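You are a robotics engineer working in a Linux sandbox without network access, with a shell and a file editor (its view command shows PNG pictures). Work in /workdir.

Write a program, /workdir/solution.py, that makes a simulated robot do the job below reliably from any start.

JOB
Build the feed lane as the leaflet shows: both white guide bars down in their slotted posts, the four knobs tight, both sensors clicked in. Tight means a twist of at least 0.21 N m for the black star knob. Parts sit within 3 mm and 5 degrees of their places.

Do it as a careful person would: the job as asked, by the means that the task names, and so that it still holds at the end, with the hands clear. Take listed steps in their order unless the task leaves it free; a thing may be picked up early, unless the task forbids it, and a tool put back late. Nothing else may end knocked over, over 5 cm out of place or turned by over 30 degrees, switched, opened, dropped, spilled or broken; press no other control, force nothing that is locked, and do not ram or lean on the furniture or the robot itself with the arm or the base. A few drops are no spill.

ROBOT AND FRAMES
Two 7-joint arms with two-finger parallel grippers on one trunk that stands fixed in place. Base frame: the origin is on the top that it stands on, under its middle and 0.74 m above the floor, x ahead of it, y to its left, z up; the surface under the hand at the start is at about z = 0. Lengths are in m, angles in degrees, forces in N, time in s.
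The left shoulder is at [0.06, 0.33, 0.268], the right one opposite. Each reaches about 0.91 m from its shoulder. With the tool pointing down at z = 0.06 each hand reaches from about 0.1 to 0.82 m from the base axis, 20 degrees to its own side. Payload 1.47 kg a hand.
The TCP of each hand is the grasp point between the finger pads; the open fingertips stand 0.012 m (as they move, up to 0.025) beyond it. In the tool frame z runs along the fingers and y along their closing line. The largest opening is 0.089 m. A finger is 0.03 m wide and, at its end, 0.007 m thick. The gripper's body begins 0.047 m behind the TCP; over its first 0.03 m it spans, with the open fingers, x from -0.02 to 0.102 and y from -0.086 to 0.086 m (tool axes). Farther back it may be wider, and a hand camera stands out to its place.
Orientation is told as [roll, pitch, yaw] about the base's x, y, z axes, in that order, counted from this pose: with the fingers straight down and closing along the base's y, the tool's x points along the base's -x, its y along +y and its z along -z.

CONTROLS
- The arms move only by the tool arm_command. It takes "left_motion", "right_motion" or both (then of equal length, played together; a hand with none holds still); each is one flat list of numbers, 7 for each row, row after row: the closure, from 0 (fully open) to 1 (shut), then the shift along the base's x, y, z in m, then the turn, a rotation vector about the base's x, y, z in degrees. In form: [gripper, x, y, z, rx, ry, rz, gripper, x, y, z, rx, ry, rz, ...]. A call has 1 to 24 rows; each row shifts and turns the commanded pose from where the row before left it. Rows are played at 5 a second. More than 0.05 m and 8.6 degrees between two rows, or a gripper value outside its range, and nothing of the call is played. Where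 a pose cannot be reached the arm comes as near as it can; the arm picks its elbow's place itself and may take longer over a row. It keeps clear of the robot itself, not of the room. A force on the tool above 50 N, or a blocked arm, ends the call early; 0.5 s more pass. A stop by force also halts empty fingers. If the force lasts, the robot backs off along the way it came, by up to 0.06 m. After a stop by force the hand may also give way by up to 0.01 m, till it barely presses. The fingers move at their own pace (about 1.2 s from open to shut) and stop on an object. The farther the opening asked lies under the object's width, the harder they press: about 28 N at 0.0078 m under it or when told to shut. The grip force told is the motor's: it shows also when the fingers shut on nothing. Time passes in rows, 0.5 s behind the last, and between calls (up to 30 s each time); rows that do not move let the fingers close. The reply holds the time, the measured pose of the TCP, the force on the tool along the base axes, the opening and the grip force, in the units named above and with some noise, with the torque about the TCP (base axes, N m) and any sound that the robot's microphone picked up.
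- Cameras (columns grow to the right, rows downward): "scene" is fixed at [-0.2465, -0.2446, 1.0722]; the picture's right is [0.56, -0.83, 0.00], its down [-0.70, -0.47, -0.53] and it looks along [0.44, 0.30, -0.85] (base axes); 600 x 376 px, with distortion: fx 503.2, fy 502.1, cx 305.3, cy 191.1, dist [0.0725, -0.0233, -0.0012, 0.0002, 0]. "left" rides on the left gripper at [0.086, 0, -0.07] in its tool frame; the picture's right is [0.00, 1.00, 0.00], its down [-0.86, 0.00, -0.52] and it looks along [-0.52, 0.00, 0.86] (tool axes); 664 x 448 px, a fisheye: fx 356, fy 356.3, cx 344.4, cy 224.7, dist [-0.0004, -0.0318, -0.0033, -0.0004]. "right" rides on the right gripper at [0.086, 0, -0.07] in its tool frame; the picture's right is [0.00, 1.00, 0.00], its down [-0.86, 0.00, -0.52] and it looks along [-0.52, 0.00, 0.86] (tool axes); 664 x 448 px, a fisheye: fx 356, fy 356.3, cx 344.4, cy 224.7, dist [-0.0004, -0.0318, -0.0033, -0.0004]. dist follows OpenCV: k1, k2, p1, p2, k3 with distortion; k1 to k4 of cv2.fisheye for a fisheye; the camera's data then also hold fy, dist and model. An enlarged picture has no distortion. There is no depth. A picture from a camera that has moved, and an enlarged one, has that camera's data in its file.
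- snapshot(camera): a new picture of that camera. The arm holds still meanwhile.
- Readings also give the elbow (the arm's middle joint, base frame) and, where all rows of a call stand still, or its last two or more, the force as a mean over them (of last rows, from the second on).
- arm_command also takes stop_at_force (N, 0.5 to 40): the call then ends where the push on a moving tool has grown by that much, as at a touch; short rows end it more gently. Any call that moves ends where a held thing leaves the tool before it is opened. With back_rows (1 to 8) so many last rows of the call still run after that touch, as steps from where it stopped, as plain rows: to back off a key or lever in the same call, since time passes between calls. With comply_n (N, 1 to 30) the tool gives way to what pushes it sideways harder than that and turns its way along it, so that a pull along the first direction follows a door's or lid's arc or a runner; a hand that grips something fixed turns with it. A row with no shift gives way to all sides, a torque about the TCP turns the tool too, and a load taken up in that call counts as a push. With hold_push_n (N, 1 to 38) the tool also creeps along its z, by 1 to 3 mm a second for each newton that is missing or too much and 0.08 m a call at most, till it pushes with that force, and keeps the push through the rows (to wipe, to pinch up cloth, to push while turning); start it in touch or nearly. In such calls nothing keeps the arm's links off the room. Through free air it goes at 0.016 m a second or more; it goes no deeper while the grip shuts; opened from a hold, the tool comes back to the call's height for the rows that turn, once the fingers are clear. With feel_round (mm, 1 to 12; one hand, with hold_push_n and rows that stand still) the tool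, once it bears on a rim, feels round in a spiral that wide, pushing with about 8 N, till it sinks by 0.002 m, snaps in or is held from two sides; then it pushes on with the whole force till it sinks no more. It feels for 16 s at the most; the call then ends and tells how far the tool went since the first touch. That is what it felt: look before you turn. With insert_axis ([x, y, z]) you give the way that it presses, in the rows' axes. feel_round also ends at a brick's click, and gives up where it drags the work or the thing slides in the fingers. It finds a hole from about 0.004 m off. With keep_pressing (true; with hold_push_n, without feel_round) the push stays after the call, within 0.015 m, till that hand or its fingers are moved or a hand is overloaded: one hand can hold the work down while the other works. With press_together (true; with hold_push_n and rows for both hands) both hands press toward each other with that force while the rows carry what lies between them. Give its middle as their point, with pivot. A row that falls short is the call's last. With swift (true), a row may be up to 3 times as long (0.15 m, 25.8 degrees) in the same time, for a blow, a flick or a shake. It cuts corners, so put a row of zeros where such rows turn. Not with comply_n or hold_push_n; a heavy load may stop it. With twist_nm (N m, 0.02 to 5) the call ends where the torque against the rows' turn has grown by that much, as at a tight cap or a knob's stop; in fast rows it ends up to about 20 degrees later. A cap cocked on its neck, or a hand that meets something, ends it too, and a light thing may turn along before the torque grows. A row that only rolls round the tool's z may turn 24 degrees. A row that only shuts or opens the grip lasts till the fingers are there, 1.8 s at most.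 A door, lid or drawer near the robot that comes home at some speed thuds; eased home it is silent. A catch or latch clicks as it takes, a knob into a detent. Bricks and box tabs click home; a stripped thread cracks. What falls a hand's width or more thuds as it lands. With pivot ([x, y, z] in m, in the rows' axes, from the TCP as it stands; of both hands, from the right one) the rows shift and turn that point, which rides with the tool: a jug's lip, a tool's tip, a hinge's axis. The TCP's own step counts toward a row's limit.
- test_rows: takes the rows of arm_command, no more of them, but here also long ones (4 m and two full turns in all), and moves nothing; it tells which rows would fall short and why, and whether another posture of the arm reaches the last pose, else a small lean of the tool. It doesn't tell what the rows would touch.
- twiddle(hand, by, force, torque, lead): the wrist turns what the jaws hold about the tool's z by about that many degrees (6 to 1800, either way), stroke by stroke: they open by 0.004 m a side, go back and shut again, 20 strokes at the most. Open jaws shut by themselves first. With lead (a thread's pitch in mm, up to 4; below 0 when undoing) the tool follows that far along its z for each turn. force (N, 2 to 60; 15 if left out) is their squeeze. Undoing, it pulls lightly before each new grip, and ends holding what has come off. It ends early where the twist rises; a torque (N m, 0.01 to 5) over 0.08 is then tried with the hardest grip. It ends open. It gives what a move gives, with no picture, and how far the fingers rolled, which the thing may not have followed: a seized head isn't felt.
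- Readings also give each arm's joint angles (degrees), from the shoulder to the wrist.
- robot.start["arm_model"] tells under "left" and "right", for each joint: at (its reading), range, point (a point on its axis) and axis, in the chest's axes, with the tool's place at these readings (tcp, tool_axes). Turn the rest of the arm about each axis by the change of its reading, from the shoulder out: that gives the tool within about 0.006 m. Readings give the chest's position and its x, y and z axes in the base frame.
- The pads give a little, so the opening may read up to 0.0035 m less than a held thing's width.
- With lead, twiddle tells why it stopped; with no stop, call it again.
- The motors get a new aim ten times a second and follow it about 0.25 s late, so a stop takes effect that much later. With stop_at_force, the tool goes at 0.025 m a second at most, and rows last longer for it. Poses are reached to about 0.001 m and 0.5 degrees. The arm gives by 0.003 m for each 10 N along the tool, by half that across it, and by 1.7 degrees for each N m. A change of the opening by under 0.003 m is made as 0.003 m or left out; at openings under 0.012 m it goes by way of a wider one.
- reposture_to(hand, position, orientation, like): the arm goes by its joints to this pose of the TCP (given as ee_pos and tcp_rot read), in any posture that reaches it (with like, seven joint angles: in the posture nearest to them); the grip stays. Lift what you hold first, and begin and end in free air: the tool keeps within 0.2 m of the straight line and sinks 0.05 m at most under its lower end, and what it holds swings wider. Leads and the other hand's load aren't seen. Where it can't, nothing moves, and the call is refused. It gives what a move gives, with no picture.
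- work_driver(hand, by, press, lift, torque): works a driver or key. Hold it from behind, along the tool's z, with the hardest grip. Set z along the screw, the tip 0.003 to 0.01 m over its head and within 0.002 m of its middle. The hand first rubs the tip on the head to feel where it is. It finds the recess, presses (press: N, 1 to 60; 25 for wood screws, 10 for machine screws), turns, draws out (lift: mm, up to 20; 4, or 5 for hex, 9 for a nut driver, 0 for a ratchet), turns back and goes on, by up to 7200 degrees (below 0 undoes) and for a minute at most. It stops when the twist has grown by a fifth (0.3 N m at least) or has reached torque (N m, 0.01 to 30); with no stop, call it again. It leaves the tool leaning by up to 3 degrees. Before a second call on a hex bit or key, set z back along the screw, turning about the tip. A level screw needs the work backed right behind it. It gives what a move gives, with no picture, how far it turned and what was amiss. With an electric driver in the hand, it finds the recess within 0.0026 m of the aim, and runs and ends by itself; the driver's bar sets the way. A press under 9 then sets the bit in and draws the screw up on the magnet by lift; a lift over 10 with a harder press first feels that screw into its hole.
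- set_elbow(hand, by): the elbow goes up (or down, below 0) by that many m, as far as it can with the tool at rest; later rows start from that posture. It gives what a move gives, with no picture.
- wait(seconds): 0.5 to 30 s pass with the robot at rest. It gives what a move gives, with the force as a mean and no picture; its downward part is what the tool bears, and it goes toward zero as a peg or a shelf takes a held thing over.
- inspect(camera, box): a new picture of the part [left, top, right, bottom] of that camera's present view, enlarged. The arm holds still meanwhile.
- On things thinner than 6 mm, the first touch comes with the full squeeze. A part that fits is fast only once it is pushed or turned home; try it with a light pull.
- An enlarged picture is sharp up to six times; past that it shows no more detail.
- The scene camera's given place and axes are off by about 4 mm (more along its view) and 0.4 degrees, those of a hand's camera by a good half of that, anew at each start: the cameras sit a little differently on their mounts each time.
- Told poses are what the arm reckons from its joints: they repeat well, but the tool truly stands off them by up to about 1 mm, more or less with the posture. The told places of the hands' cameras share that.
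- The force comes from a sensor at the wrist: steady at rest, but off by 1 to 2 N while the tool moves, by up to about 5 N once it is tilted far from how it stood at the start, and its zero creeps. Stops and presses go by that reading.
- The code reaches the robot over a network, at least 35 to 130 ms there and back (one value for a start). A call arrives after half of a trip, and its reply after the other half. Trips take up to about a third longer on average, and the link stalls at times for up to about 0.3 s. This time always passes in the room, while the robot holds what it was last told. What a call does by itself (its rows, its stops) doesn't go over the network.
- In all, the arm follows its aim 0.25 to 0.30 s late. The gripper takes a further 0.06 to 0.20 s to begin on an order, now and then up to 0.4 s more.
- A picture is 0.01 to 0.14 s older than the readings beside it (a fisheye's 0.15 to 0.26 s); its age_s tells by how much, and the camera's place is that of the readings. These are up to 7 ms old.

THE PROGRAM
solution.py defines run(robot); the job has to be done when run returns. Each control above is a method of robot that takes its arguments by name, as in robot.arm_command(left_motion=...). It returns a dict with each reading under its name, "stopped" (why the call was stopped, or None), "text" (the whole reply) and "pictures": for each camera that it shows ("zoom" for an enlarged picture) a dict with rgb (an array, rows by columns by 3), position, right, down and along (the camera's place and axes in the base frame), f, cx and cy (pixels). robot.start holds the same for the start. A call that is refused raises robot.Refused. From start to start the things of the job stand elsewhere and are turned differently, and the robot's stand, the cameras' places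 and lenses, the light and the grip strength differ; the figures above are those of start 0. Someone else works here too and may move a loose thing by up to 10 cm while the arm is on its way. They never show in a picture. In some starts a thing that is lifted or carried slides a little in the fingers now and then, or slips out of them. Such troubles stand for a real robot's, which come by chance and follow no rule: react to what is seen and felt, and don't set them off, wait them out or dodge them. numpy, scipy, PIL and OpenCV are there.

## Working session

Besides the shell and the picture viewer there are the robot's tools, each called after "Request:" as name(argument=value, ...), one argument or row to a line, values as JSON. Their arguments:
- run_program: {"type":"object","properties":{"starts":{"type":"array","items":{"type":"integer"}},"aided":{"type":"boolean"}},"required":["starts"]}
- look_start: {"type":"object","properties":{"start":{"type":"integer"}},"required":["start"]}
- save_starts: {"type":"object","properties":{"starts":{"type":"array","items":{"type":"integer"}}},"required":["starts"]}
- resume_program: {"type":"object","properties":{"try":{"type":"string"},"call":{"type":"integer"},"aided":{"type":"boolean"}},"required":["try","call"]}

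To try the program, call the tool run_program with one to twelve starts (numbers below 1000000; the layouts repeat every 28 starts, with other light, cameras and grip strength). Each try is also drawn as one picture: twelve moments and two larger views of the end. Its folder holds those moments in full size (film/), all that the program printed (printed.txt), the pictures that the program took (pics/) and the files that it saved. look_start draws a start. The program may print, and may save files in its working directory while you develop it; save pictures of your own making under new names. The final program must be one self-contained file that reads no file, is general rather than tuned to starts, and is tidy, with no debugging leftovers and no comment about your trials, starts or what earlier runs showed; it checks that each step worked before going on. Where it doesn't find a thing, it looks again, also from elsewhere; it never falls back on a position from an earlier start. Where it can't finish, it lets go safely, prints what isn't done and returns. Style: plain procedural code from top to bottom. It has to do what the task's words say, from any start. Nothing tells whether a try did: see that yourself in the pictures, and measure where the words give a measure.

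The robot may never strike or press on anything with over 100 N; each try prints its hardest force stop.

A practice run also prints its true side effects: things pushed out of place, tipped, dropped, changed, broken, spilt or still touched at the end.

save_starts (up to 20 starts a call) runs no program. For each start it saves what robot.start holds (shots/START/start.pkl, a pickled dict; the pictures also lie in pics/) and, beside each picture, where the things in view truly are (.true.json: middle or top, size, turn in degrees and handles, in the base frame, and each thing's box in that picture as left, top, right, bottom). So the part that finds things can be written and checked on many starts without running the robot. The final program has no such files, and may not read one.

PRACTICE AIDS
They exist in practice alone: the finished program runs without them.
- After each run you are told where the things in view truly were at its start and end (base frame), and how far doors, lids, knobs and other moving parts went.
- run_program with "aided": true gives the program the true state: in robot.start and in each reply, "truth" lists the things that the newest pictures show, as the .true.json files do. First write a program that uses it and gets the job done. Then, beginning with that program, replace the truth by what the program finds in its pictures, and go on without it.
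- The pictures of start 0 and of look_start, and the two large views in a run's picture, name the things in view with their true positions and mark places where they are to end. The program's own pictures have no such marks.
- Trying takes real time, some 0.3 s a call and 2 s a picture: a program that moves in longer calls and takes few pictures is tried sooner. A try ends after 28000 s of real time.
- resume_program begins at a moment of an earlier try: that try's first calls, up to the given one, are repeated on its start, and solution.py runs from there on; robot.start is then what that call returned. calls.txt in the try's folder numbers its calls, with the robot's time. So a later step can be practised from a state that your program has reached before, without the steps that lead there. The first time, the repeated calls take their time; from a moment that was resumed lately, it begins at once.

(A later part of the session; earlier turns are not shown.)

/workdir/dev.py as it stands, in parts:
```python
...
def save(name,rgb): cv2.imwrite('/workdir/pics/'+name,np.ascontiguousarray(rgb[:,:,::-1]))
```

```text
190 s: The left hand takes the block at [0.609 0.404 0.027].
234 s: The block is on its seat.
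234 s: The right hand takes the post at [ 0.323 -0.459  0.053].
298 s: The post is on its seat.
298 s: The left hand takes the post at [ 0.16  -0.097  0.052].
374 s: The post is on its seat.
374 s: The left hand takes the post at [0.236 0.407 0.052].
422 s: The post is on its seat.
422 s: The left hand takes the post at [0.379 0.53  0.052].
483 s: The post is on its seat.
483 s: The right hand takes the bar at [ 0.348 -0.225  0.049].
537 s: The bar is on its seat.
537 s: The left hand takes the bar at [0.343 0.31  0.049].
582 s: The bar is on its seat.
582 s: The right hand takes the bridge at [ 0.51  -0.341  0.006].
621 s: The bridge is on its seat.
621 s: The left hand takes the bridge at [0.37  0.41  0.006].
657 s: The bridge is on its seat.
657 s: The right hand takes the knob at [ 0.304 -0.392  0.012].
696 s: The knob is on its seat.
857 s: The right hand takes the knob at [ 0.564 -0.242  0.012].
892 s: The knob is on its seat.
1054 s: The right hand takes the knob at [0.093 0.189 0.012].
1101 s: The knob is on its seat.
1295 s: The left hand takes the knob at [0.222 0.51  0.012].
1330 s: The knob is on its seat.
1508 s: The right hand takes the sensor at [ 0.227 -0.376  0.013].
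1561 s: The right hand takes the sensor at [ 0.445 -0.04   0.013].
1603 s: The sensor is on its seat.
1613 s: The right hand takes the sensor at [ 0.077 -0.184  0.013].
1633 s: Trouble: there is no room round the sensor.
1636 s: The left hand takes the sensor at [ 0.076 -0.183  0.013].
1696 s: The right hand takes the sensor at [ 0.445 -0.04   0.013].
1762 s: The sensor is on its seat.
The feed lane is built.

start 151: the program ran to its end; ended at 1799 s after 786 calls; force stops 0; side effects: none; picture: runs/034_start151/film.png
truly, at the start (base frame, m): green slide strip middle [0.398, -0.132, 0.008], turned -95.0 degrees; white guide bar middle [0.259, 0.091, 0.05], turned 12.0 degrees; blue bridge middle [0.43, 0.334, 0.006], turned 4.0 degrees; green slide strip middle [0.47, -0.156, 0.008], turned -80.0 degrees; white guide bar middle [0.308, -0.392, 0.05], turned 1.0 degrees; blue bridge middle [0.431, -0.652, 0.006], turned -96.0 degrees; slotted post middle [0.065, 0.175, 0.052], turned -15.0 degrees; slotted post middle [0.331, 0.18, 0.052], turned 75.0 degrees; slotted post middle [0.101, -0.509, 0.052], turned 44.0 degrees; slotted post middle [0.186, -0.511, 0.052], turned -67.0 degrees; red stop block middle [0.543, 0.11, 0.028], turned 175.0 degrees; orange sensor middle [0.269, -0.464, 0.013], turned -28.0 degrees; orange sensor middle [0.467, -0.317, 0.032], turned 96.0 degrees; black star knob middle [0.351, 0.366, 0.012], turned -150.0 degrees; black star knob middle [0.485, 0.185, 0.012], turned -5.0 degrees; black star knob middle [0.555, -0.452, 0.012], turned 113.0 degrees
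truly, at the end (base frame, m): green slide strip middle [0.305, -0.149, 0.019], turned -90.0 degrees; white guide bar middle [0.337, -0.15, 0.066], turned 90.0 degrees; blue bridge middle [0.286, 0.016, 0.122], turned 90.0 degrees; green slide strip middle [0.265, -0.149, 0.019], turned -90.0 degrees; white guide bar middle [0.234, -0.15, 0.066], turned -90.0 degrees; blue bridge middle [0.285, -0.316, 0.122], turned -90.0 degrees; slotted post middle [0.233, 0.009, 0.063], turned 92.0 degrees; slotted post middle [0.337, 0.009, 0.063], turned 92.0 degrees; slotted post middle [0.337, -0.309, 0.063], turned -90.0 degrees; slotted post middle [0.233, -0.309, 0.063], turned -91.0 degrees; red stop block middle [0.286, -0.315, 0.039], turned -90.0 degrees; orange sensor middle [0.285, -0.316, 0.131], turned 97.0 degrees; orange sensor middle [0.286, 0.016, 0.131], turned 96.0 degrees; black star knob middle [0.337, 0.016, 0.14], turned -175.0 degrees; black star knob middle [0.233, 0.016, 0.14], turned -25.0 degrees; black star knob middle [0.337, -0.316, 0.14], turned 80.0 degrees
119 s: The right hand takes the strip at [ 0.469 -0.155  0.008].
157 s: The strip is on its seat.
157 s: The right hand takes the strip at [ 0.396 -0.132  0.008].
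191 s: The strip is on its seat.
191 s: The right hand takes the block at [0.543 0.111 0.027].
230 s: The block is on its seat.
230 s: The right hand takes the post at [ 0.185 -0.511  0.052].
313 s: The post is on its seat.
313 s: The right hand takes the post at [ 0.1   -0.509  0.052].
381 s: The post is on its seat.
381 s: The right hand takes the post at [0.065 0.176 0.052].
451 s: The post is on its seat.
451 s: The left hand takes the post at [0.331 0.181 0.053].
524 s: The post is on its seat.
524 s: The right hand takes the bar at [ 0.308 -0.392  0.049].
574 s: The bar is on its seat.
574 s: The right hand takes the bar at [0.259 0.092 0.049].
616 s: The bar is on its seat.
616 s: The right hand takes the bridge at [ 0.431 -0.652  0.006].
654 s: The bridge is on its seat.
654 s: The left hand takes the bridge at [0.429 0.335 0.006].
672 s: Trouble: the fingers did not close on the bridge as expected.
688 s: The left hand takes the bridge at [0.431 0.239 0.006].
729 s: The bridge is on its seat.
729 s: The right hand takes the knob at [ 0.438 -0.558  0.012].
775 s: The knob is on its seat.
1050 s: The right hand takes the knob at [ 0.555 -0.452  0.012].
1084 s: The knob is on its seat.
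1248 s: The left hand takes the knob at [0.484 0.185 0.012].
1285 s: The knob is on its seat.
1453 s: The left hand takes the knob at [0.349 0.367 0.012].
1485 s: The knob is on its seat.
1660 s: The right hand takes the sensor at [ 0.27  -0.465  0.013].
1666 s: Trouble: there is no room round the sensor.
1670 s: The right hand takes the sensor at [ 0.27  -0.464  0.013].
1734 s: The sensor is on its seat.
1743 s: The right hand takes the sensor at [ 0.468 -0.317  0.032].
1781 s: The sensor is on its seat.
The feed lane is built.
```

```bash
cd /workdir; ls runs/034_start145 runs/034_start145/film; python3 -c "
from PIL import Image
im=Image.open('runs/034_start145/film.png'); print(im.size)"; cat runs/034_start145/calls.txt | grep -c twiddle; grep twiddle runs/034_start145/calls.txt | head -12 | cut -c1-300
```

```text
runs/034_start145:
calls.txt
film
film.png
pics
printed.txt
solution.py

runs/034_start145/film:
00_0s.png
01_53s.png
02_104s.png
03_168s.png
04_270s.png
05_446s.png
06_613s.png
07_798s.png
08_987s.png
09_1226s.png
10_1640s.png
11_1960s.png
(1280, 1000)
9
658 1225.7 s twiddle
659 1289.7 s twiddle
660 1325.0 s twiddle
696 1431.8 s twiddle
697 1494.6 s twiddle
698 1530.8 s twiddle
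733 1639.5 s twiddle
734 1705.8 s twiddle
735 1731.8 s twiddle
```

View /workdir/runs/034_start148/film.png

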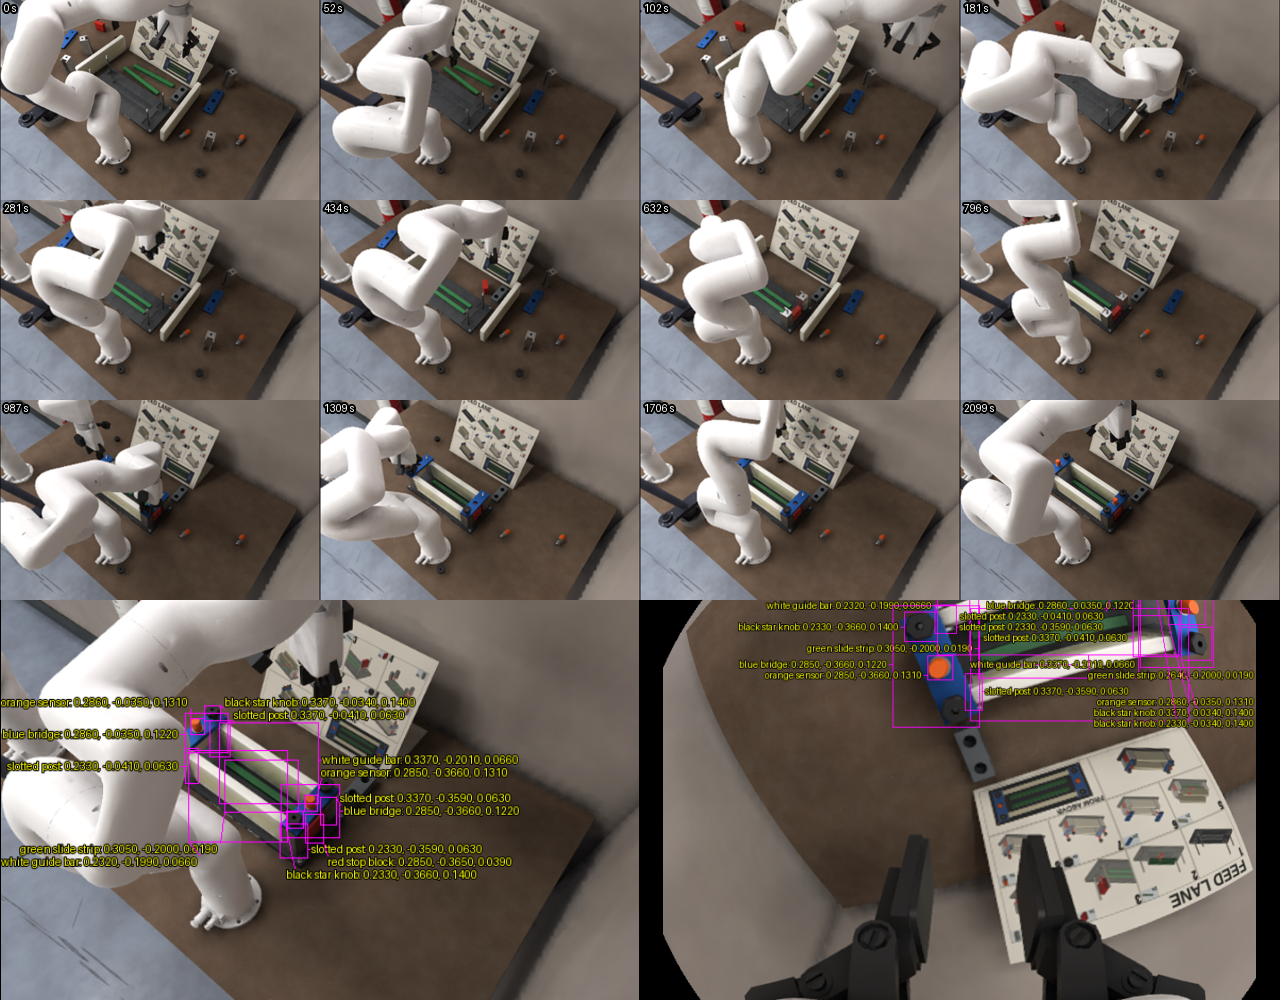

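```bash
cd /workdir; cat > endm.py <<'EOF'
import sys,glob
from PIL import Image, ImageDraw
run=sys.argv[1]; ds=sorted(glob.glob(f'runs/{run}_start*'))
W,H=480,301; M=Image.new('RGB',(W*3,H*((len(ds)+2)//3)))
for i,d in enumerate(ds):
    im=Image.open(sorted(glob.glob(d+'/film/*.png'))[-1]).convert('RGB').resize((W,H),Image.LANCZOS)
    ImageDraw.Draw(im).text((4,4),d[-3:],fill=(255,255,0)); M.paste(im,(W*(i%3),H*(i//3)))
M.save('/tmp/ends.png')
EOF
python3 endm.py 034; for d in runs/034_start*; do echo $d $(grep -c "knob is on its seat" $d/printed.txt) $(tail -1 $d/printed.txt); done
```

```text
runs/034_start142 4 The feed lane is built.
runs/034_start143 4 The feed lane is built.
runs/034_start144 4 The feed lane is built.
runs/034_start145 4 The feed lane is built.
runs/034_start146 4 The feed lane is built.
runs/034_start147 4 The feed lane is built.
runs/034_start148 4 The feed lane is built.
runs/034_start149 4 The feed lane is built.
runs/034_start150 4 The feed lane is built.
runs/034_start151 4 The feed lane is built.
runs/034_start159 4 The feed lane is built.
runs/034_start168 4 The feed lane is built.
```

View /tmp/ends.png

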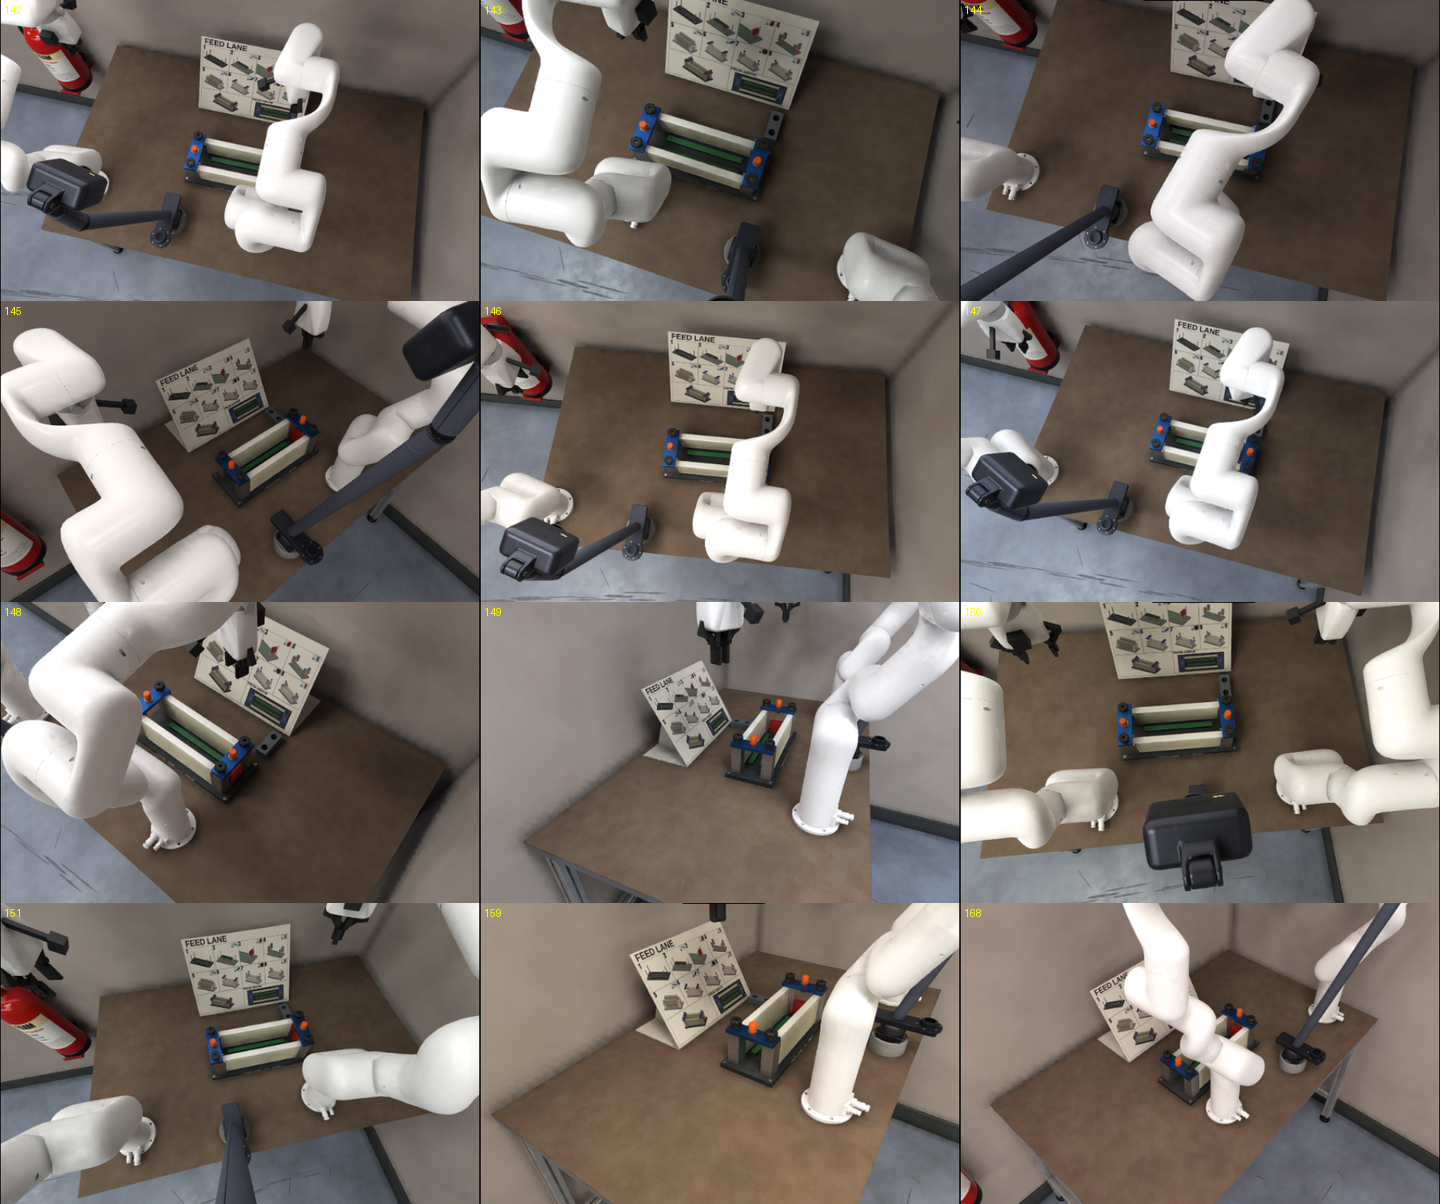

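```bash
cd /workdir; sed -n 60,123p src/d_models.py
```

```text
    return pose((0, 0, height), turn)


PLATE_TOP, POCKET_FLOOR, BAR_TOP, STUD_TOP = 0.016, 0.011, 0.114, 0.145
CORNERS = rectangle(0, 0, 1, 1)
STUDS = CORNERS * (0.052, 0.166)


def plate_shape():
    outlines = [rectangle(*c, 0.0178, 0.0208) for c in CORNERS * (0.052, 0.159)]
    outlines += [rectangle(x, 0, 0.0098, 0.1208) for x in (-0.02, 0.02)]
    outlines += [rectangle(0, -0.165, 0.0278, 0.0118), rectangle(0, 0, 0.0819, 0.1999)]
    edges = [rim(o, PLATE_TOP) for o in outlines] + [rim(circle(*c, 0.0047), 0.0189) for c in CORNERS * (0.073, 0.191)]
    for c in STUDS:
        edges += [rim(circle(*c, 0.003), STUD_TOP), flanks(*c, 0.004, 0.127, STUD_TOP - 0.001)]
    solids = [prism(circle(*c, 0.0039)[::3], 0, STUD_TOP - 0.001) for c in STUDS] + [prism(outlines[-1], 0, PLATE_TOP)]
    return shape((0.082, 0.2, PLATE_TOP), "dark", edges, solids, rests=[flat()])


def post_shape(side=0.0132, back=0.0075):
    outline = np.array([(-0.02, -0.017), (0.02, -0.017), (0.02, -side), (back, -side), (back, side), (0.02, side),
                        (0.02, 0.017), (-0.02, 0.017)])
    edges = [rim(o, z) for o in (outline, circle(-0.007, 0, 0.0048)) for z in (-0.0525, 0.0525)]
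    walls = [rectangle((back - 0.02) / 2, 0, (back + 0.02) / 2, 0.017)]
    walls += [rectangle(0, s * (0.017 + side) / 2, 0.02, (0.017 - side) / 2) for s in (-1, 1)]
    return shape((0.02, 0.017, 0.0525), "light", edges + [uprights(outline, -0.0525, 0.0525)],
                 [prism(o, -0.0525, 0.0525) for o in walls],
                 falls=[lying(0.02, (0, 90, 0)), lying(0.02, (0, -90, 0)), lying(0.017, (90, 0, 0))])


def knob_shape(hub=0.0103):
    edges = [rim(circle(0, 0, 0.01385, 0.0008), 0.012), rim(circle(0, 0, 0.005)[::6], 0.012)]
    edges += [rim(circle(0, 0, 0.0157, 0.0008), z) for z in (0.0098, -0.0027)] + [flanks(0, 0, 0.0162, -0.0027, 0.0098)]
    edges += [rim(circle(0, 0, r), -0.012) for r in (hub, 0.0045)] + [flanks(0, 0, hub, -0.012, -0.005)]
    solids = [prism(circle(0, 0, 0.0162)[::6], -0.0027, 0.0098), prism(circle(0, 0, 0.0146)[::6], -0.0027, 0.012),
              prism(circle(0, 0, hub)[::2], -0.012, 0)]
    return shape((0.0155, 0.0155, 0.012), "dark", edges, solids, spins=(0, 20, 40),
                 falls=[lying(0.014, (90, 0, 0)), lying(0.0143, (65, 0, 0)), lying(0.012, (180, 0, 0))])


def sensor_shape():
    steps = ((0.009, -0.0262, -0.003), (0.013, -0.003, 0.002), (0.0105, 0.002, 0.0262))
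    edges = [e for r, low, high in steps[1:]        # the stem mirrors its surroundings and shows no true edges
             for e in (rim(circle(0, 0, r), low), rim(circle(0, 0, r), high), flanks(0, 0, r, low, high))]
    return shape((0.013, 0.013, 0.027), "orange", edges,
                 [prism(circle(0, 0, r)[::2], low, high) for r, low, high in steps],
                 rests=[flat(z=0.027), lying(0.013, (0, 90, 0))], spins=(0,))


def box_shape(half, colour, holes=(), falls=()):
    """A box, with holes (x, y, radius) that go through it from the top."""
    edges, solids = cuboid(half)
    return shape(half, colour, edges + [rim(circle(*h), z) for h in holes for z in (-half[2], half[2])], solids,
                 falls=falls)


PLATE = plate_shape()
LEAFLET = box_shape((0.07, 0.222, 0.158), None)
FINGER = box_shape((0.017, 0.007, 0.031), None)
SHAPES = {"plate": PLATE, "post": post_shape(), "knob": knob_shape(), "sensor": sensor_shape(),
          "strip": box_shape((0.12, 0.009, 0.008), "green"), "bar": box_shape((0.1495, 0.0108, 0.049), "light"),
          "block": box_shape((0.0108, 0.0268, 0.0273), "red", falls=[lying(0.011, (0, 90, 0))]),
          "bridge": box_shape((0.022, 0.07, 0.006), "blue", [(0, -0.052, 0.0048), (0, 0.052, 0.0048), (0, 0, 0.0096)]),
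          "holder": box_shape((0.046, 0.019, 0.0145), "grey", [(-0.025, 0, 0.01), (0.025, 0, 0.01)])}
```

```bash
cd /workdir; grep -h "seat bar" runs/03[0-2]*/printed.txt | cut -c1-160 | head -60; ls runs/032_start103; ls shots/0 2>/dev/null | head
```

```text
calls.pkl
calls.txt
film
film.png
k_0045_survey.pkl
k_0048_survey.pkl
k_0051_survey.pkl
k_0054_survey.pkl
k_0057_survey.pkl
k_0063_survey.pkl
k_0066_survey.pkl
k_0069_survey.pkl
k_0073_sure.pkl
k_0078_sure.pkl
k_0083_locate.pkl
k_0085_locate.pkl
k_0090_locate.pkl
k_0097_grip.pkl
k_0097_plate.pkl
k_0110_after.pkl
k_0110_plate.pkl
k_0126_survey.pkl
k_0130_sure.pkl
k_0134_sure.pkl
k_0138_sure.pkl
k_0151_survey.pkl
k_0155_sure.pkl
k_0159_sure.pkl
k_0163_sure.pkl
k_0168_locate.pkl
k_0170_locate.pkl
k_0182_grip.pkl
k_0185_grip.pkl
k_0197_locate.pkl
k_0199_locate.pkl
k_0204_locate.pkl
k_0211_grip.pkl
k_0214_grip.pkl
k_0225_locate.pkl
k_0227_locate.pkl
k_0232_locate.pkl
k_0244_survey.pkl
k_0247_survey.pkl
k_0251_sure.pkl
k_0255_sure.pkl
k_0259_sure.pkl
k_0265_locate.pkl
k_0267_locate.pkl
k_0272_locate.pkl
k_0279_grip.pkl
k_0279_plate.pkl
k_0294_after.pkl
k_0294_plate.pkl
k_0302_locate.pkl
k_0304_locate.pkl
k_0309_locate.pkl
k_0322_survey.pkl
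k_0328_sure.pkl
k_0336_sure.pkl
k_0340_sure.pkl
k_0345_locate.pkl
k_0347_locate.pkl
k_0352_locate.pkl
k_0359_grip.pkl
k_0362_grip.pkl
k_0371_survey.pkl
k_0375_sure.pkl
k_0379_sure.pkl
k_0383_sure.pkl
k_0387_locate.pkl
k_0389_locate.pkl
k_0394_locate.pkl
k_0403_grip.pkl
k_0406_grip.pkl
k_0416_survey.pkl
k_0420_sure.pkl
k_0424_sure.pkl
k_0429_sure.pkl
k_0436_locate.pkl
k_0438_locate.pkl
k_0443_locate.pkl
k_0451_grip.pkl
k_0451_plate.pkl
k_0464_after.pkl
k_0464_plate.pkl
k_0468_locate.pkl
k_0470_locate.pkl
k_0488_survey.pkl
k_0495_sure.pkl
k_0505_sure.pkl
k_0512_sure.pkl
k_0519_sure.pkl
k_0529_sure.pkl
k_0536_sure.pkl
k_0540_locate.pkl
k_0542_locate.pkl
k_0554_grip.pkl
k_0554_plate.pkl
k_0571_after.pkl
k_0571_plate.pkl
k_0576_locate.pkl
k_0578_locate.pkl
k_0590_grip.pkl
k_0590_plate.pkl
k_0602_grip.pkl
k_0602_plate.pkl
k_0617_after.pkl
k_0617_plate.pkl
k_0621_locate.pkl
k_0623_locate.pkl
k_0635_grip.pkl
k_0635_plate.pkl
k_0654_after.pkl
k_0654_plate.pkl
k_0658_locate.pkl
k_0663_survey.pkl
k_0666_survey.pkl
k_0669_survey.pkl
k_0672_survey.pkl
k_0675_survey.pkl
k_0679_locate.pkl
k_0684_survey.pkl
k_0687_survey.pkl
k_0690_survey.pkl
k_0693_survey.pkl
k_0696_survey.pkl
k_0704_locate.pkl
k_0706_locate.pkl
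k_0718_grip.pkl
k_0721_grip.pkl
k_0733_locate.pkl
k_0735_locate.pkl
k_0751_survey.pkl
k_0754_survey.pkl
k_0757_survey.pkl
k_0762_survey.pkl
k_0765_survey.pkl
k_0771_sure.pkl
k_0776_sure.pkl
k_0780_sure.pkl
k_0784_sure.pkl
k_0792_sure.pkl
k_0796_sure.pkl
k_0800_sure.pkl
k_0804_sure.pkl
k_0808_sure.pkl
k_0815_locate.pkl
k_0817_locate.pkl
k_0833_survey.pkl
k_0836_survey.pkl
k_0839_survey.pkl
k_0844_survey.pkl
k_0847_survey.pkl
k_0853_sure.pkl
k_0857_sure.pkl
k_0861_sure.pkl
k_0865_sure.pkl
k_0869_sure.pkl
k_0873_sure.pkl
k_0877_sure.pkl
k_0884_sure.pkl
k_0888_sure.pkl
k_0899_locate.pkl
k_0901_locate.pkl
k_0913_grip.pkl
k_0916_grip.pkl
k_0931_locate.pkl
k_0938_locate.pkl
k_0949_survey.pkl
k_0952_survey.pkl
k_0955_survey.pkl
k_0958_survey.pkl
k_0961_survey.pkl
k_0965_sure.pkl
k_0969_sure.pkl
k_0973_sure.pkl
k_0977_sure.pkl
k_0981_sure.pkl
k_0985_sure.pkl
k_0990_sure.pkl
k_0994_sure.pkl
k_0998_sure.pkl
k_1003_sure.pkl
k_1007_sure.pkl
k_1012_sure.pkl
k_1022_sure.pkl
k_1026_sure.pkl
k_1030_sure.pkl
k_1039_locate.pkl
k_1045_survey.pkl
k_1048_survey.pkl
k_1051_survey.pkl
k_1054_survey.pkl
k_1058_survey.pkl
k_1065_sure.pkl
k_1072_sure.pkl
k_1077_sure.pkl
k_1087_sure.pkl
k_1091_sure.pkl
k_1095_sure.pkl
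k_1099_sure.pkl
k_1103_sure.pkl
k_1107_sure.pkl
k_1111_sure.pkl
k_1115_sure.pkl
k_1119_sure.pkl
k_1124_locate.pkl
k_1126_locate.pkl
k_1138_survey.pkl
k_1141_survey.pkl
k_1144_survey.pkl
k_1147_survey.pkl
k_1150_survey.pkl
k_1154_sure.pkl
k_1158_sure.pkl
k_1162_sure.pkl
k_1166_sure.pkl
k_1173_sure.pkl
k_1177_sure.pkl
k_1182_sure.pkl
k_1186_sure.pkl
k_1190_sure.pkl
k_1194_sure.pkl
k_1198_sure.pkl
k_1202_sure.pkl
k_1206_locate.pkl
k_1211_survey.pkl
k_1214_survey.pkl
k_1217_survey.pkl
k_1220_survey.pkl
k_1224_survey.pkl
k_1228_sure.pkl
k_1232_sure.pkl
k_1236_sure.pkl
k_1240_sure.pkl
k_1244_sure.pkl
k_1248_sure.pkl
k_1253_sure.pkl
k_1257_sure.pkl
k_1263_sure.pkl
k_1269_sure.pkl
k_1273_sure.pkl
k_1277_sure.pkl
k_1282_sure.pkl
k_1289_sure.pkl
k_1293_sure.pkl
k_1303_locate.pkl
k_1319_survey.pkl
k_1322_survey.pkl
k_1325_survey.pkl
k_1328_survey.pkl
k_1331_survey.pkl
k_1335_sure.pkl
k_1339_sure.pkl
k_1343_sure.pkl
k_1349_sure.pkl
k_1353_sure.pkl
k_1357_sure.pkl
k_1361_sure.pkl
k_1368_sure.pkl
k_1372_sure.pkl
k_1377_sure.pkl
k_1381_sure.pkl
k_1385_sure.pkl
k_1391_locate.pkl
k_1398_survey.pkl
k_1401_survey.pkl
k_1404_survey.pkl
k_1407_survey.pkl
k_1410_survey.pkl
k_1414_sure.pkl
k_1418_sure.pkl
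k_1422_sure.pkl
k_1426_sure.pkl
k_1430_sure.pkl
k_1434_sure.pkl
k_1438_sure.pkl
k_1442_sure.pkl
k_1446_sure.pkl
k_1450_sure.pkl
k_1454_sure.pkl
k_1458_sure.pkl
k_1462_sure.pkl
k_1466_sure.pkl
k_1470_sure.pkl
k_1479_locate.pkl
k_1481_locate.pkl
k_1498_survey.pkl
k_1501_survey.pkl
k_1504_survey.pkl
k_1507_survey.pkl
k_1510_survey.pkl
k_1514_sure.pkl
k_1518_sure.pkl
k_1522_sure.pkl
k_1526_sure.pkl
k_1530_sure.pkl
k_1534_sure.pkl
k_1546_locate.pkl
k_1548_locate.pkl
k_1565_survey.pkl
k_1568_survey.pkl
k_1571_survey.pkl
k_1574_survey.pkl
k_1577_survey.pkl
k_1581_sure.pkl
k_1585_sure.pkl
k_1589_sure.pkl
k_1593_sure.pkl
k_1597_sure.pkl
k_1601_sure.pkl
k_1605_sure.pkl
k_1609_sure.pkl
k_1613_sure.pkl
k_1619_sure.pkl
k_1623_sure.pkl
k_1627_sure.pkl
k_1636_locate.pkl
k_1638_locate.pkl
k_1656_survey.pkl
k_1659_survey.pkl
k_1662_survey.pkl
k_1665_survey.pkl
k_1668_survey.pkl
k_1672_sure.pkl
k_1676_sure.pkl
k_1680_sure.pkl
k_1684_sure.pkl
k_1688_sure.pkl
k_1692_sure.pkl
k_1697_sure.pkl
k_1701_sure.pkl
k_1705_sure.pkl
log.txt
pics
printed.txt
solution.py
state_1041.b64
state_110.b64
state_1133.b64
state_1208.b64
state_1305.b64
state_138.b64
state_1393.b64
state_1488.b64
state_1536.b64
state_1555.b64
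state_163.b64
state_1643.b64
state_191.b64
state_220.b64
state_241.b64
state_294.b64
state_319.b64
state_383.b64
state_429.b64
state_464.b64
state_485.b64
state_571.b64
state_617.b64
state_654.b64
state_660.b64
state_681.b64
state_727.b64
state_745.b64
state_78.b64
state_827.b64
state_890.b64
state_892.b64
state_922.b64
state_933.b64
state_940.b64
pics
start.pkl
```

```bash
cd /workdir; cmp solution.py bak/final_34.py && echo same; df -h /workdir | tail -1
```

```text
same
/dev/vda        252G   23G   59G  29% /
```

Request:
run_program(
  starts=[152,153,154,155,156,157,158,160,161,162,163,164],
)

```text
start 152: the program ran to its end; ended at 2019 s after 954 calls; force stops 0; side effects: none; picture: runs/035_start152/film.png
truly, at the start (base frame, m): green slide strip middle [0.39, 0.018, 0.008], turned -91.0 degrees; white guide bar middle [0.331, 0.258, 0.05], turned -16.0 degrees; blue bridge middle [0.574, 0.302, 0.006], turned -4.0 degrees; green slide strip middle [0.451, -0.054, 0.008], turned -82.0 degrees; white guide bar middle [0.42, -0.311, 0.05], turned -6.0 degrees; blue bridge middle [0.432, -0.377, 0.006], turned -89.0 degrees; slotted post middle [0.082, 0.104, 0.052], turned -166.0 degrees; slotted post middle [0.038, 0.202, 0.052], turned -50.0 degrees; slotted post middle [0.141, -0.089, 0.052], turned -35.0 degrees; slotted post middle [0.055, -0.151, 0.052], turned 135.0 degrees; red stop block middle [0.155, 0.015, 0.028], turned -95.0 degrees; orange sensor middle [0.414, -0.552, 0.013], turned -47.0 degrees; orange sensor middle [0.276, -0.435, 0.013], turned 175.0 degrees; black star knob middle [0.415, 0.361, 0.012], turned -29.0 degrees; black star knob middle [0.294, 0.35, 0.012], turned 50.0 degrees; black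 star knob middle [0.184, -0.249, 0.012], turned -94.0 degrees
truly, at the end (base frame, m): green slide strip middle [0.265, -0.05, 0.019], turned -90.0 degrees; white guide bar middle [0.233, -0.051, 0.066], turned -90.0 degrees; blue bridge middle [0.286, 0.115, 0.122], turned -90.0 degrees; green slide strip middle [0.305, -0.05, 0.019], turned -90.0 degrees; white guide bar middle [0.338, -0.051, 0.066], turned -90.0 degrees; blue bridge middle [0.286, -0.216, 0.122], turned -90.0 degrees; slotted post middle [0.337, 0.109, 0.063], turned 91.0 degrees; slotted post middle [0.233, 0.109, 0.063], turned 90.0 degrees; slotted post middle [0.233, -0.209, 0.063], turned -90.0 degrees; slotted post middle [0.337, -0.209, 0.063], turned -91.0 degrees; red stop block middle [0.286, -0.214, 0.039], turned -90.0 degrees; orange sensor middle [0.286, 0.115, 0.131], turned 171.0 degrees; orange sensor middle [0.286, -0.216, 0.131], turned 101.0 degrees; black star knob middle [0.233, 0.116, 0.14], turned -55.0 degrees; black star knob middle [0.337, 0.116, 0.14], turned 25.0 degrees; black star knob middle [0.233, -0.216, 0.14], turned -140.0 degrees
left hand takes the strip at [0.389 0.018 0.008].
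218 s: The right hand takes the strip at [ 0.445 -0.02   0.008].
235 s: Trouble: stopped in row 4 (right hand): the held thing left the tool; the commanded pose is now the measured one.
256 s: The left hand takes the strip at [ 0.447 -0.024  0.009].
280 s: Trouble: the strip is not where it was seen.
310 s: The right hand takes the strip at [0.446 0.072 0.005].
353 s: The strip is on its seat.
353 s: The right hand takes the block at [0.155 0.014 0.027].
389 s: The block is on its seat.
389 s: The left hand takes the knob at [ 0.183 -0.251  0.012].
426 s: Trouble: stopped in row 6 (left hand): the held thing left the tool; the commanded pose is now the measured one.
444 s: The left hand takes the post at [ 0.054 -0.152  0.052].
500 s: The post is on its seat.
500 s: The left hand takes the post at [ 0.14  -0.089  0.052].
563 s: The post is on its seat.
563 s: The right hand takes the post at [0.083 0.103 0.053].
616 s: The post is on its seat.
616 s: The right hand takes the post at [0.038 0.202 0.052].
664 s: The post is on its seat.
664 s: The right hand takes the bar at [ 0.419 -0.311  0.049].
704 s: The bar is on its seat.
704 s: The left hand takes the bar at [0.333 0.257 0.049].
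753 s: The bar is on its seat.
753 s: The right hand takes the bridge at [ 0.431 -0.376  0.006].
788 s: The bridge is on its seat.
788 s: The left hand takes the bridge at [0.575 0.301 0.006].
808 s: Trouble: stopped in row 11 (left hand): the held thing left the tool; the commanded pose is now the measured one.
820 s: The left hand takes the bridge at [0.575 0.303 0.006].
860 s: The bridge is on its seat.
860 s: The right hand takes the knob at [ 0.457 -0.478  0.012].
892 s: The knob is on its seat.
1057 s: The right hand takes the knob at [ 0.447 -0.066  0.013].
1096 s: The knob is on its seat.
1278 s: The left hand takes the knob at [0.294 0.348 0.012].
1315 s: The knob is on its seat.
1489 s: The left hand takes the knob at [0.415 0.359 0.012].
1518 s: The knob is on its seat.
1703 s: Trouble: the knob does not sit right.
1728 s: Trouble: the knob does not sit right.
1754 s: The right hand takes the sensor at [ 0.414 -0.551  0.013].
1808 s: The right hand takes the sensor at [ 0.445 -0.065  0.013].
1904 s: The sensor is on its seat.
1915 s: The right hand takes the sensor at [ 0.275 -0.434  0.013].
1963 s: The right hand takes the sensor at [ 0.445 -0.065  0.013].
2001 s: The sensor is on its seat.
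The feed lane is built.

start 153: the program ran to its end; ended at 1952 s after 858 calls; force stops 0; side effects: none; picture: runs/035_start153/film.png
truly, at the start (base frame, m): green slide strip middle [0.395, -0.112, 0.008], turned -96.0 degrees; white guide bar middle [0.314, 0.081, 0.05], turned -4.0 degrees; blue bridge middle [0.077, 0.129, 0.006], turned 128.0 degrees; green slide strip middle [0.457, -0.159, 0.008], turned 87.0 degrees; white guide bar middle [0.28, -0.395, 0.05], turned 3.0 degrees; blue bridge middle [0.438, -0.555, 0.006], turned 7.0 degrees; slotted post middle [0.276, 0.276, 0.052], turned 118.0 degrees; slotted post middle [0.172, -0.015, 0.052], turned 12.0 degrees; slotted post middle [0.246, -0.481, 0.052], turned 53.0 degrees; slotted post middle [0.169, -0.149, 0.052], turned -104.0 degrees; red stop block middle [0.537, 0.151, 0.028], turned 119.0 degrees; orange sensor middle [0.17, -0.319, 0.013], turned 136.0 degrees; orange sensor middle [0.369, -0.554, 0.013], turned 82.0 degrees; black star knob middle [0.479, 0.23, 0.012], turned 33.0 degrees; black star knob middle [0.218, 0.197, 0.012], turned 107.0 degrees; black star knob middle [0.349, -0.452, 0.012], turned 44.0 degrees
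truly, at the end (base frame, m): green slide strip middle [0.265, -0.149, 0.019], turned -90.0 degrees; white guide bar middle [0.338, -0.15, 0.066], turned -90.0 degrees; blue bridge middle [0.286, 0.016, 0.122], turned 90.0 degrees; green slide strip middle [0.305, -0.151, 0.019], turned 90.0 degrees; white guide bar middle [0.232, -0.152, 0.066], turned 90.0 degrees; blue bridge middle [0.286, -0.316, 0.122], turned 90.0 degrees; slotted post middle [0.337, 0.009, 0.063], turned 90.0 degrees; slotted post middle [0.232, 0.009, 0.063], turned 90.0 degrees; slotted post middle [0.233, -0.309, 0.063], turned -90.0 degrees; slotted post middle [0.337, -0.309, 0.063], turned -89.0 degrees; red stop block middle [0.286, -0.315, 0.039], turned 90.0 degrees; orange sensor middle [0.286, 0.016, 0.131], turned -145.0 degrees; orange sensor middle [0.286, -0.316, 0.131], turned -90.0 degrees; black star knob middle [0.337, 0.016, 0.14], turned 6.0 degrees; black star knob middle [0.233, 0.016, 0.14], turned 85.0 degrees; black star knob middle [0.337, -0.316, 0.14], turned 23.0 degrees
136 s: The right hand takes the strip at [ 0.456 -0.159  0.008].
153 s: Trouble: the fingers met something on the way to the strip.
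171 s: The right hand takes the strip at [ 0.394 -0.113  0.008].
211 s: The strip is on its seat.
211 s: The right hand takes the strip at [ 0.44  -0.087  0.008].
249 s: The strip is on its seat.
249 s: The right hand takes the block at [0.535 0.151 0.027].
296 s: The block is on its seat.
296 s: The left hand takes the sensor at [ 0.171 -0.319  0.013].
328 s: Trouble: there is no room round the sensor.
335 s: The left hand takes the sensor at [ 0.171 -0.319  0.014].
383 s: The right hand takes the post at [ 0.245 -0.481  0.052].
524 s: The post is on its seat.
524 s: The right hand takes the post at [ 0.169 -0.149  0.052].
622 s: The post is on its seat.
622 s: The right hand takes the post at [ 0.171 -0.014  0.052].
687 s: The post is on its seat.
687 s: The left hand takes the post at [0.276 0.278 0.052].
753 s: The post is on its seat.
753 s: The right hand takes the bar at [ 0.28  -0.395  0.049].
801 s: The bar is on its seat.
801 s: The right hand takes the bar at [0.314 0.082 0.049].
843 s: The bar is on its seat.
843 s: The right hand takes the bridge at [ 0.437 -0.556  0.006].
880 s: The bridge is on its seat.
880 s: The right hand takes the bridge at [0.077 0.131 0.006].
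924 s: The bridge is on its seat.
924 s: The right hand takes the knob at [ 0.25  -0.558  0.012].
964 s: The knob is on its seat.
1240 s: The right hand takes the knob at [ 0.348 -0.453  0.012].
1273 s: The knob is on its seat.
1440 s: The right hand takes the knob at [0.218 0.198 0.012].
1472 s: The knob is on its seat.
1636 s: The left hand takes the knob at [0.478 0.23  0.012].
1673 s: The knob is on its seat.
1850 s: The right hand takes the sensor at [ 0.369 -0.554  0.013].
1886 s: The sensor is on its seat.
1895 s: The right hand takes the sensor at [ 0.445 -0.195  0.013].
1937 s: The sensor is on its seat.
The feed lane is built.

start 154: the program ran to its end; ended at 2106 s after 999 calls; force stops 0; side effects: none; picture: runs/035_start154/film.png
truly, at the start (base frame, m): green slide strip middle [0.39, -0.24, 0.008], turned -87.0 degrees; white guide bar middle [0.292, 0.007, 0.05], turned -1.0 degrees; blue bridge middle [0.471, 0.145, 0.006], turned 11.0 degrees; green slide strip middle [0.454, -0.259, 0.008], turned -84.0 degrees; white guide bar middle [0.341, -0.51, 0.05], turned 0.0 degrees; blue bridge middle [0.182, -0.726, 0.006], turned -109.0 degrees; slotted post middle [0.149, -0.193, 0.052], turned 26.0 degrees; slotted post middle [0.074, -0.176, 0.052], turned -71.0 degrees; slotted post middle [0.111, -0.49, 0.052], turned -156.0 degrees; slotted post middle [0.376, -0.595, 0.052], turned -131.0 degrees; red stop block middle [0.174, -0.26, 0.028], turned -49.0 degrees; orange sensor middle [0.546, -0.535, 0.013], turned 46.0 degrees; orange sensor middle [0.349, -0.467, 0.013], turned -12.0 degrees; black star knob middle [0.406, -0.059, 0.012], turned -42.0 degrees; black star knob middle [0.103, 0.009, 0.012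], turned -178.0 degrees; black star knob middle [0.436, -0.679, 0.012], turned 17.0 degrees
truly, at the end (base frame, m): green slide strip middle [0.305, -0.25, 0.019], turned -90.0 degrees; white guide bar middle [0.338, -0.25, 0.066], turned -90.0 degrees; blue bridge middle [0.286, -0.084, 0.122], turned 90.0 degrees; green slide strip middle [0.265, -0.25, 0.019], turned -90.0 degrees; white guide bar middle [0.233, -0.248, 0.066], turned 90.0 degrees; blue bridge middle [0.286, -0.416, 0.122], turned -90.0 degrees; slotted post middle [0.233, -0.09, 0.063], turned 90.0 degrees; slotted post middle [0.337, -0.091, 0.063], turned 91.0 degrees; slotted post middle [0.337, -0.409, 0.063], turned -90.0 degrees; slotted post middle [0.234, -0.409, 0.063], turned -90.0 degrees; red stop block middle [0.285, -0.415, 0.039], turned -91.0 degrees; orange sensor middle [0.286, -0.416, 0.131], turned 34.0 degrees; orange sensor middle [0.286, -0.084, 0.131], turned 171.0 degrees; black star knob middle [0.233, -0.084, 0.14], turned -70.0 degrees; black star knob middle [0.337, -0.084, 0.14], turned 158.0 degrees; black star knob middle [0.337, -0.416, 0.14], turned -10.0 degrees
   0.008].
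159 s: The strip is on its seat.
159 s: The right hand takes the strip at [ 0.388 -0.24   0.008].
204 s: The right hand takes the strip at [0.295 0.095 0.008].
243 s: The strip is on its seat.
243 s: The right hand takes the block at [ 0.172 -0.259  0.027].
305 s: The block is on its seat.
305 s: The right hand takes the post at [ 0.374 -0.595  0.052].
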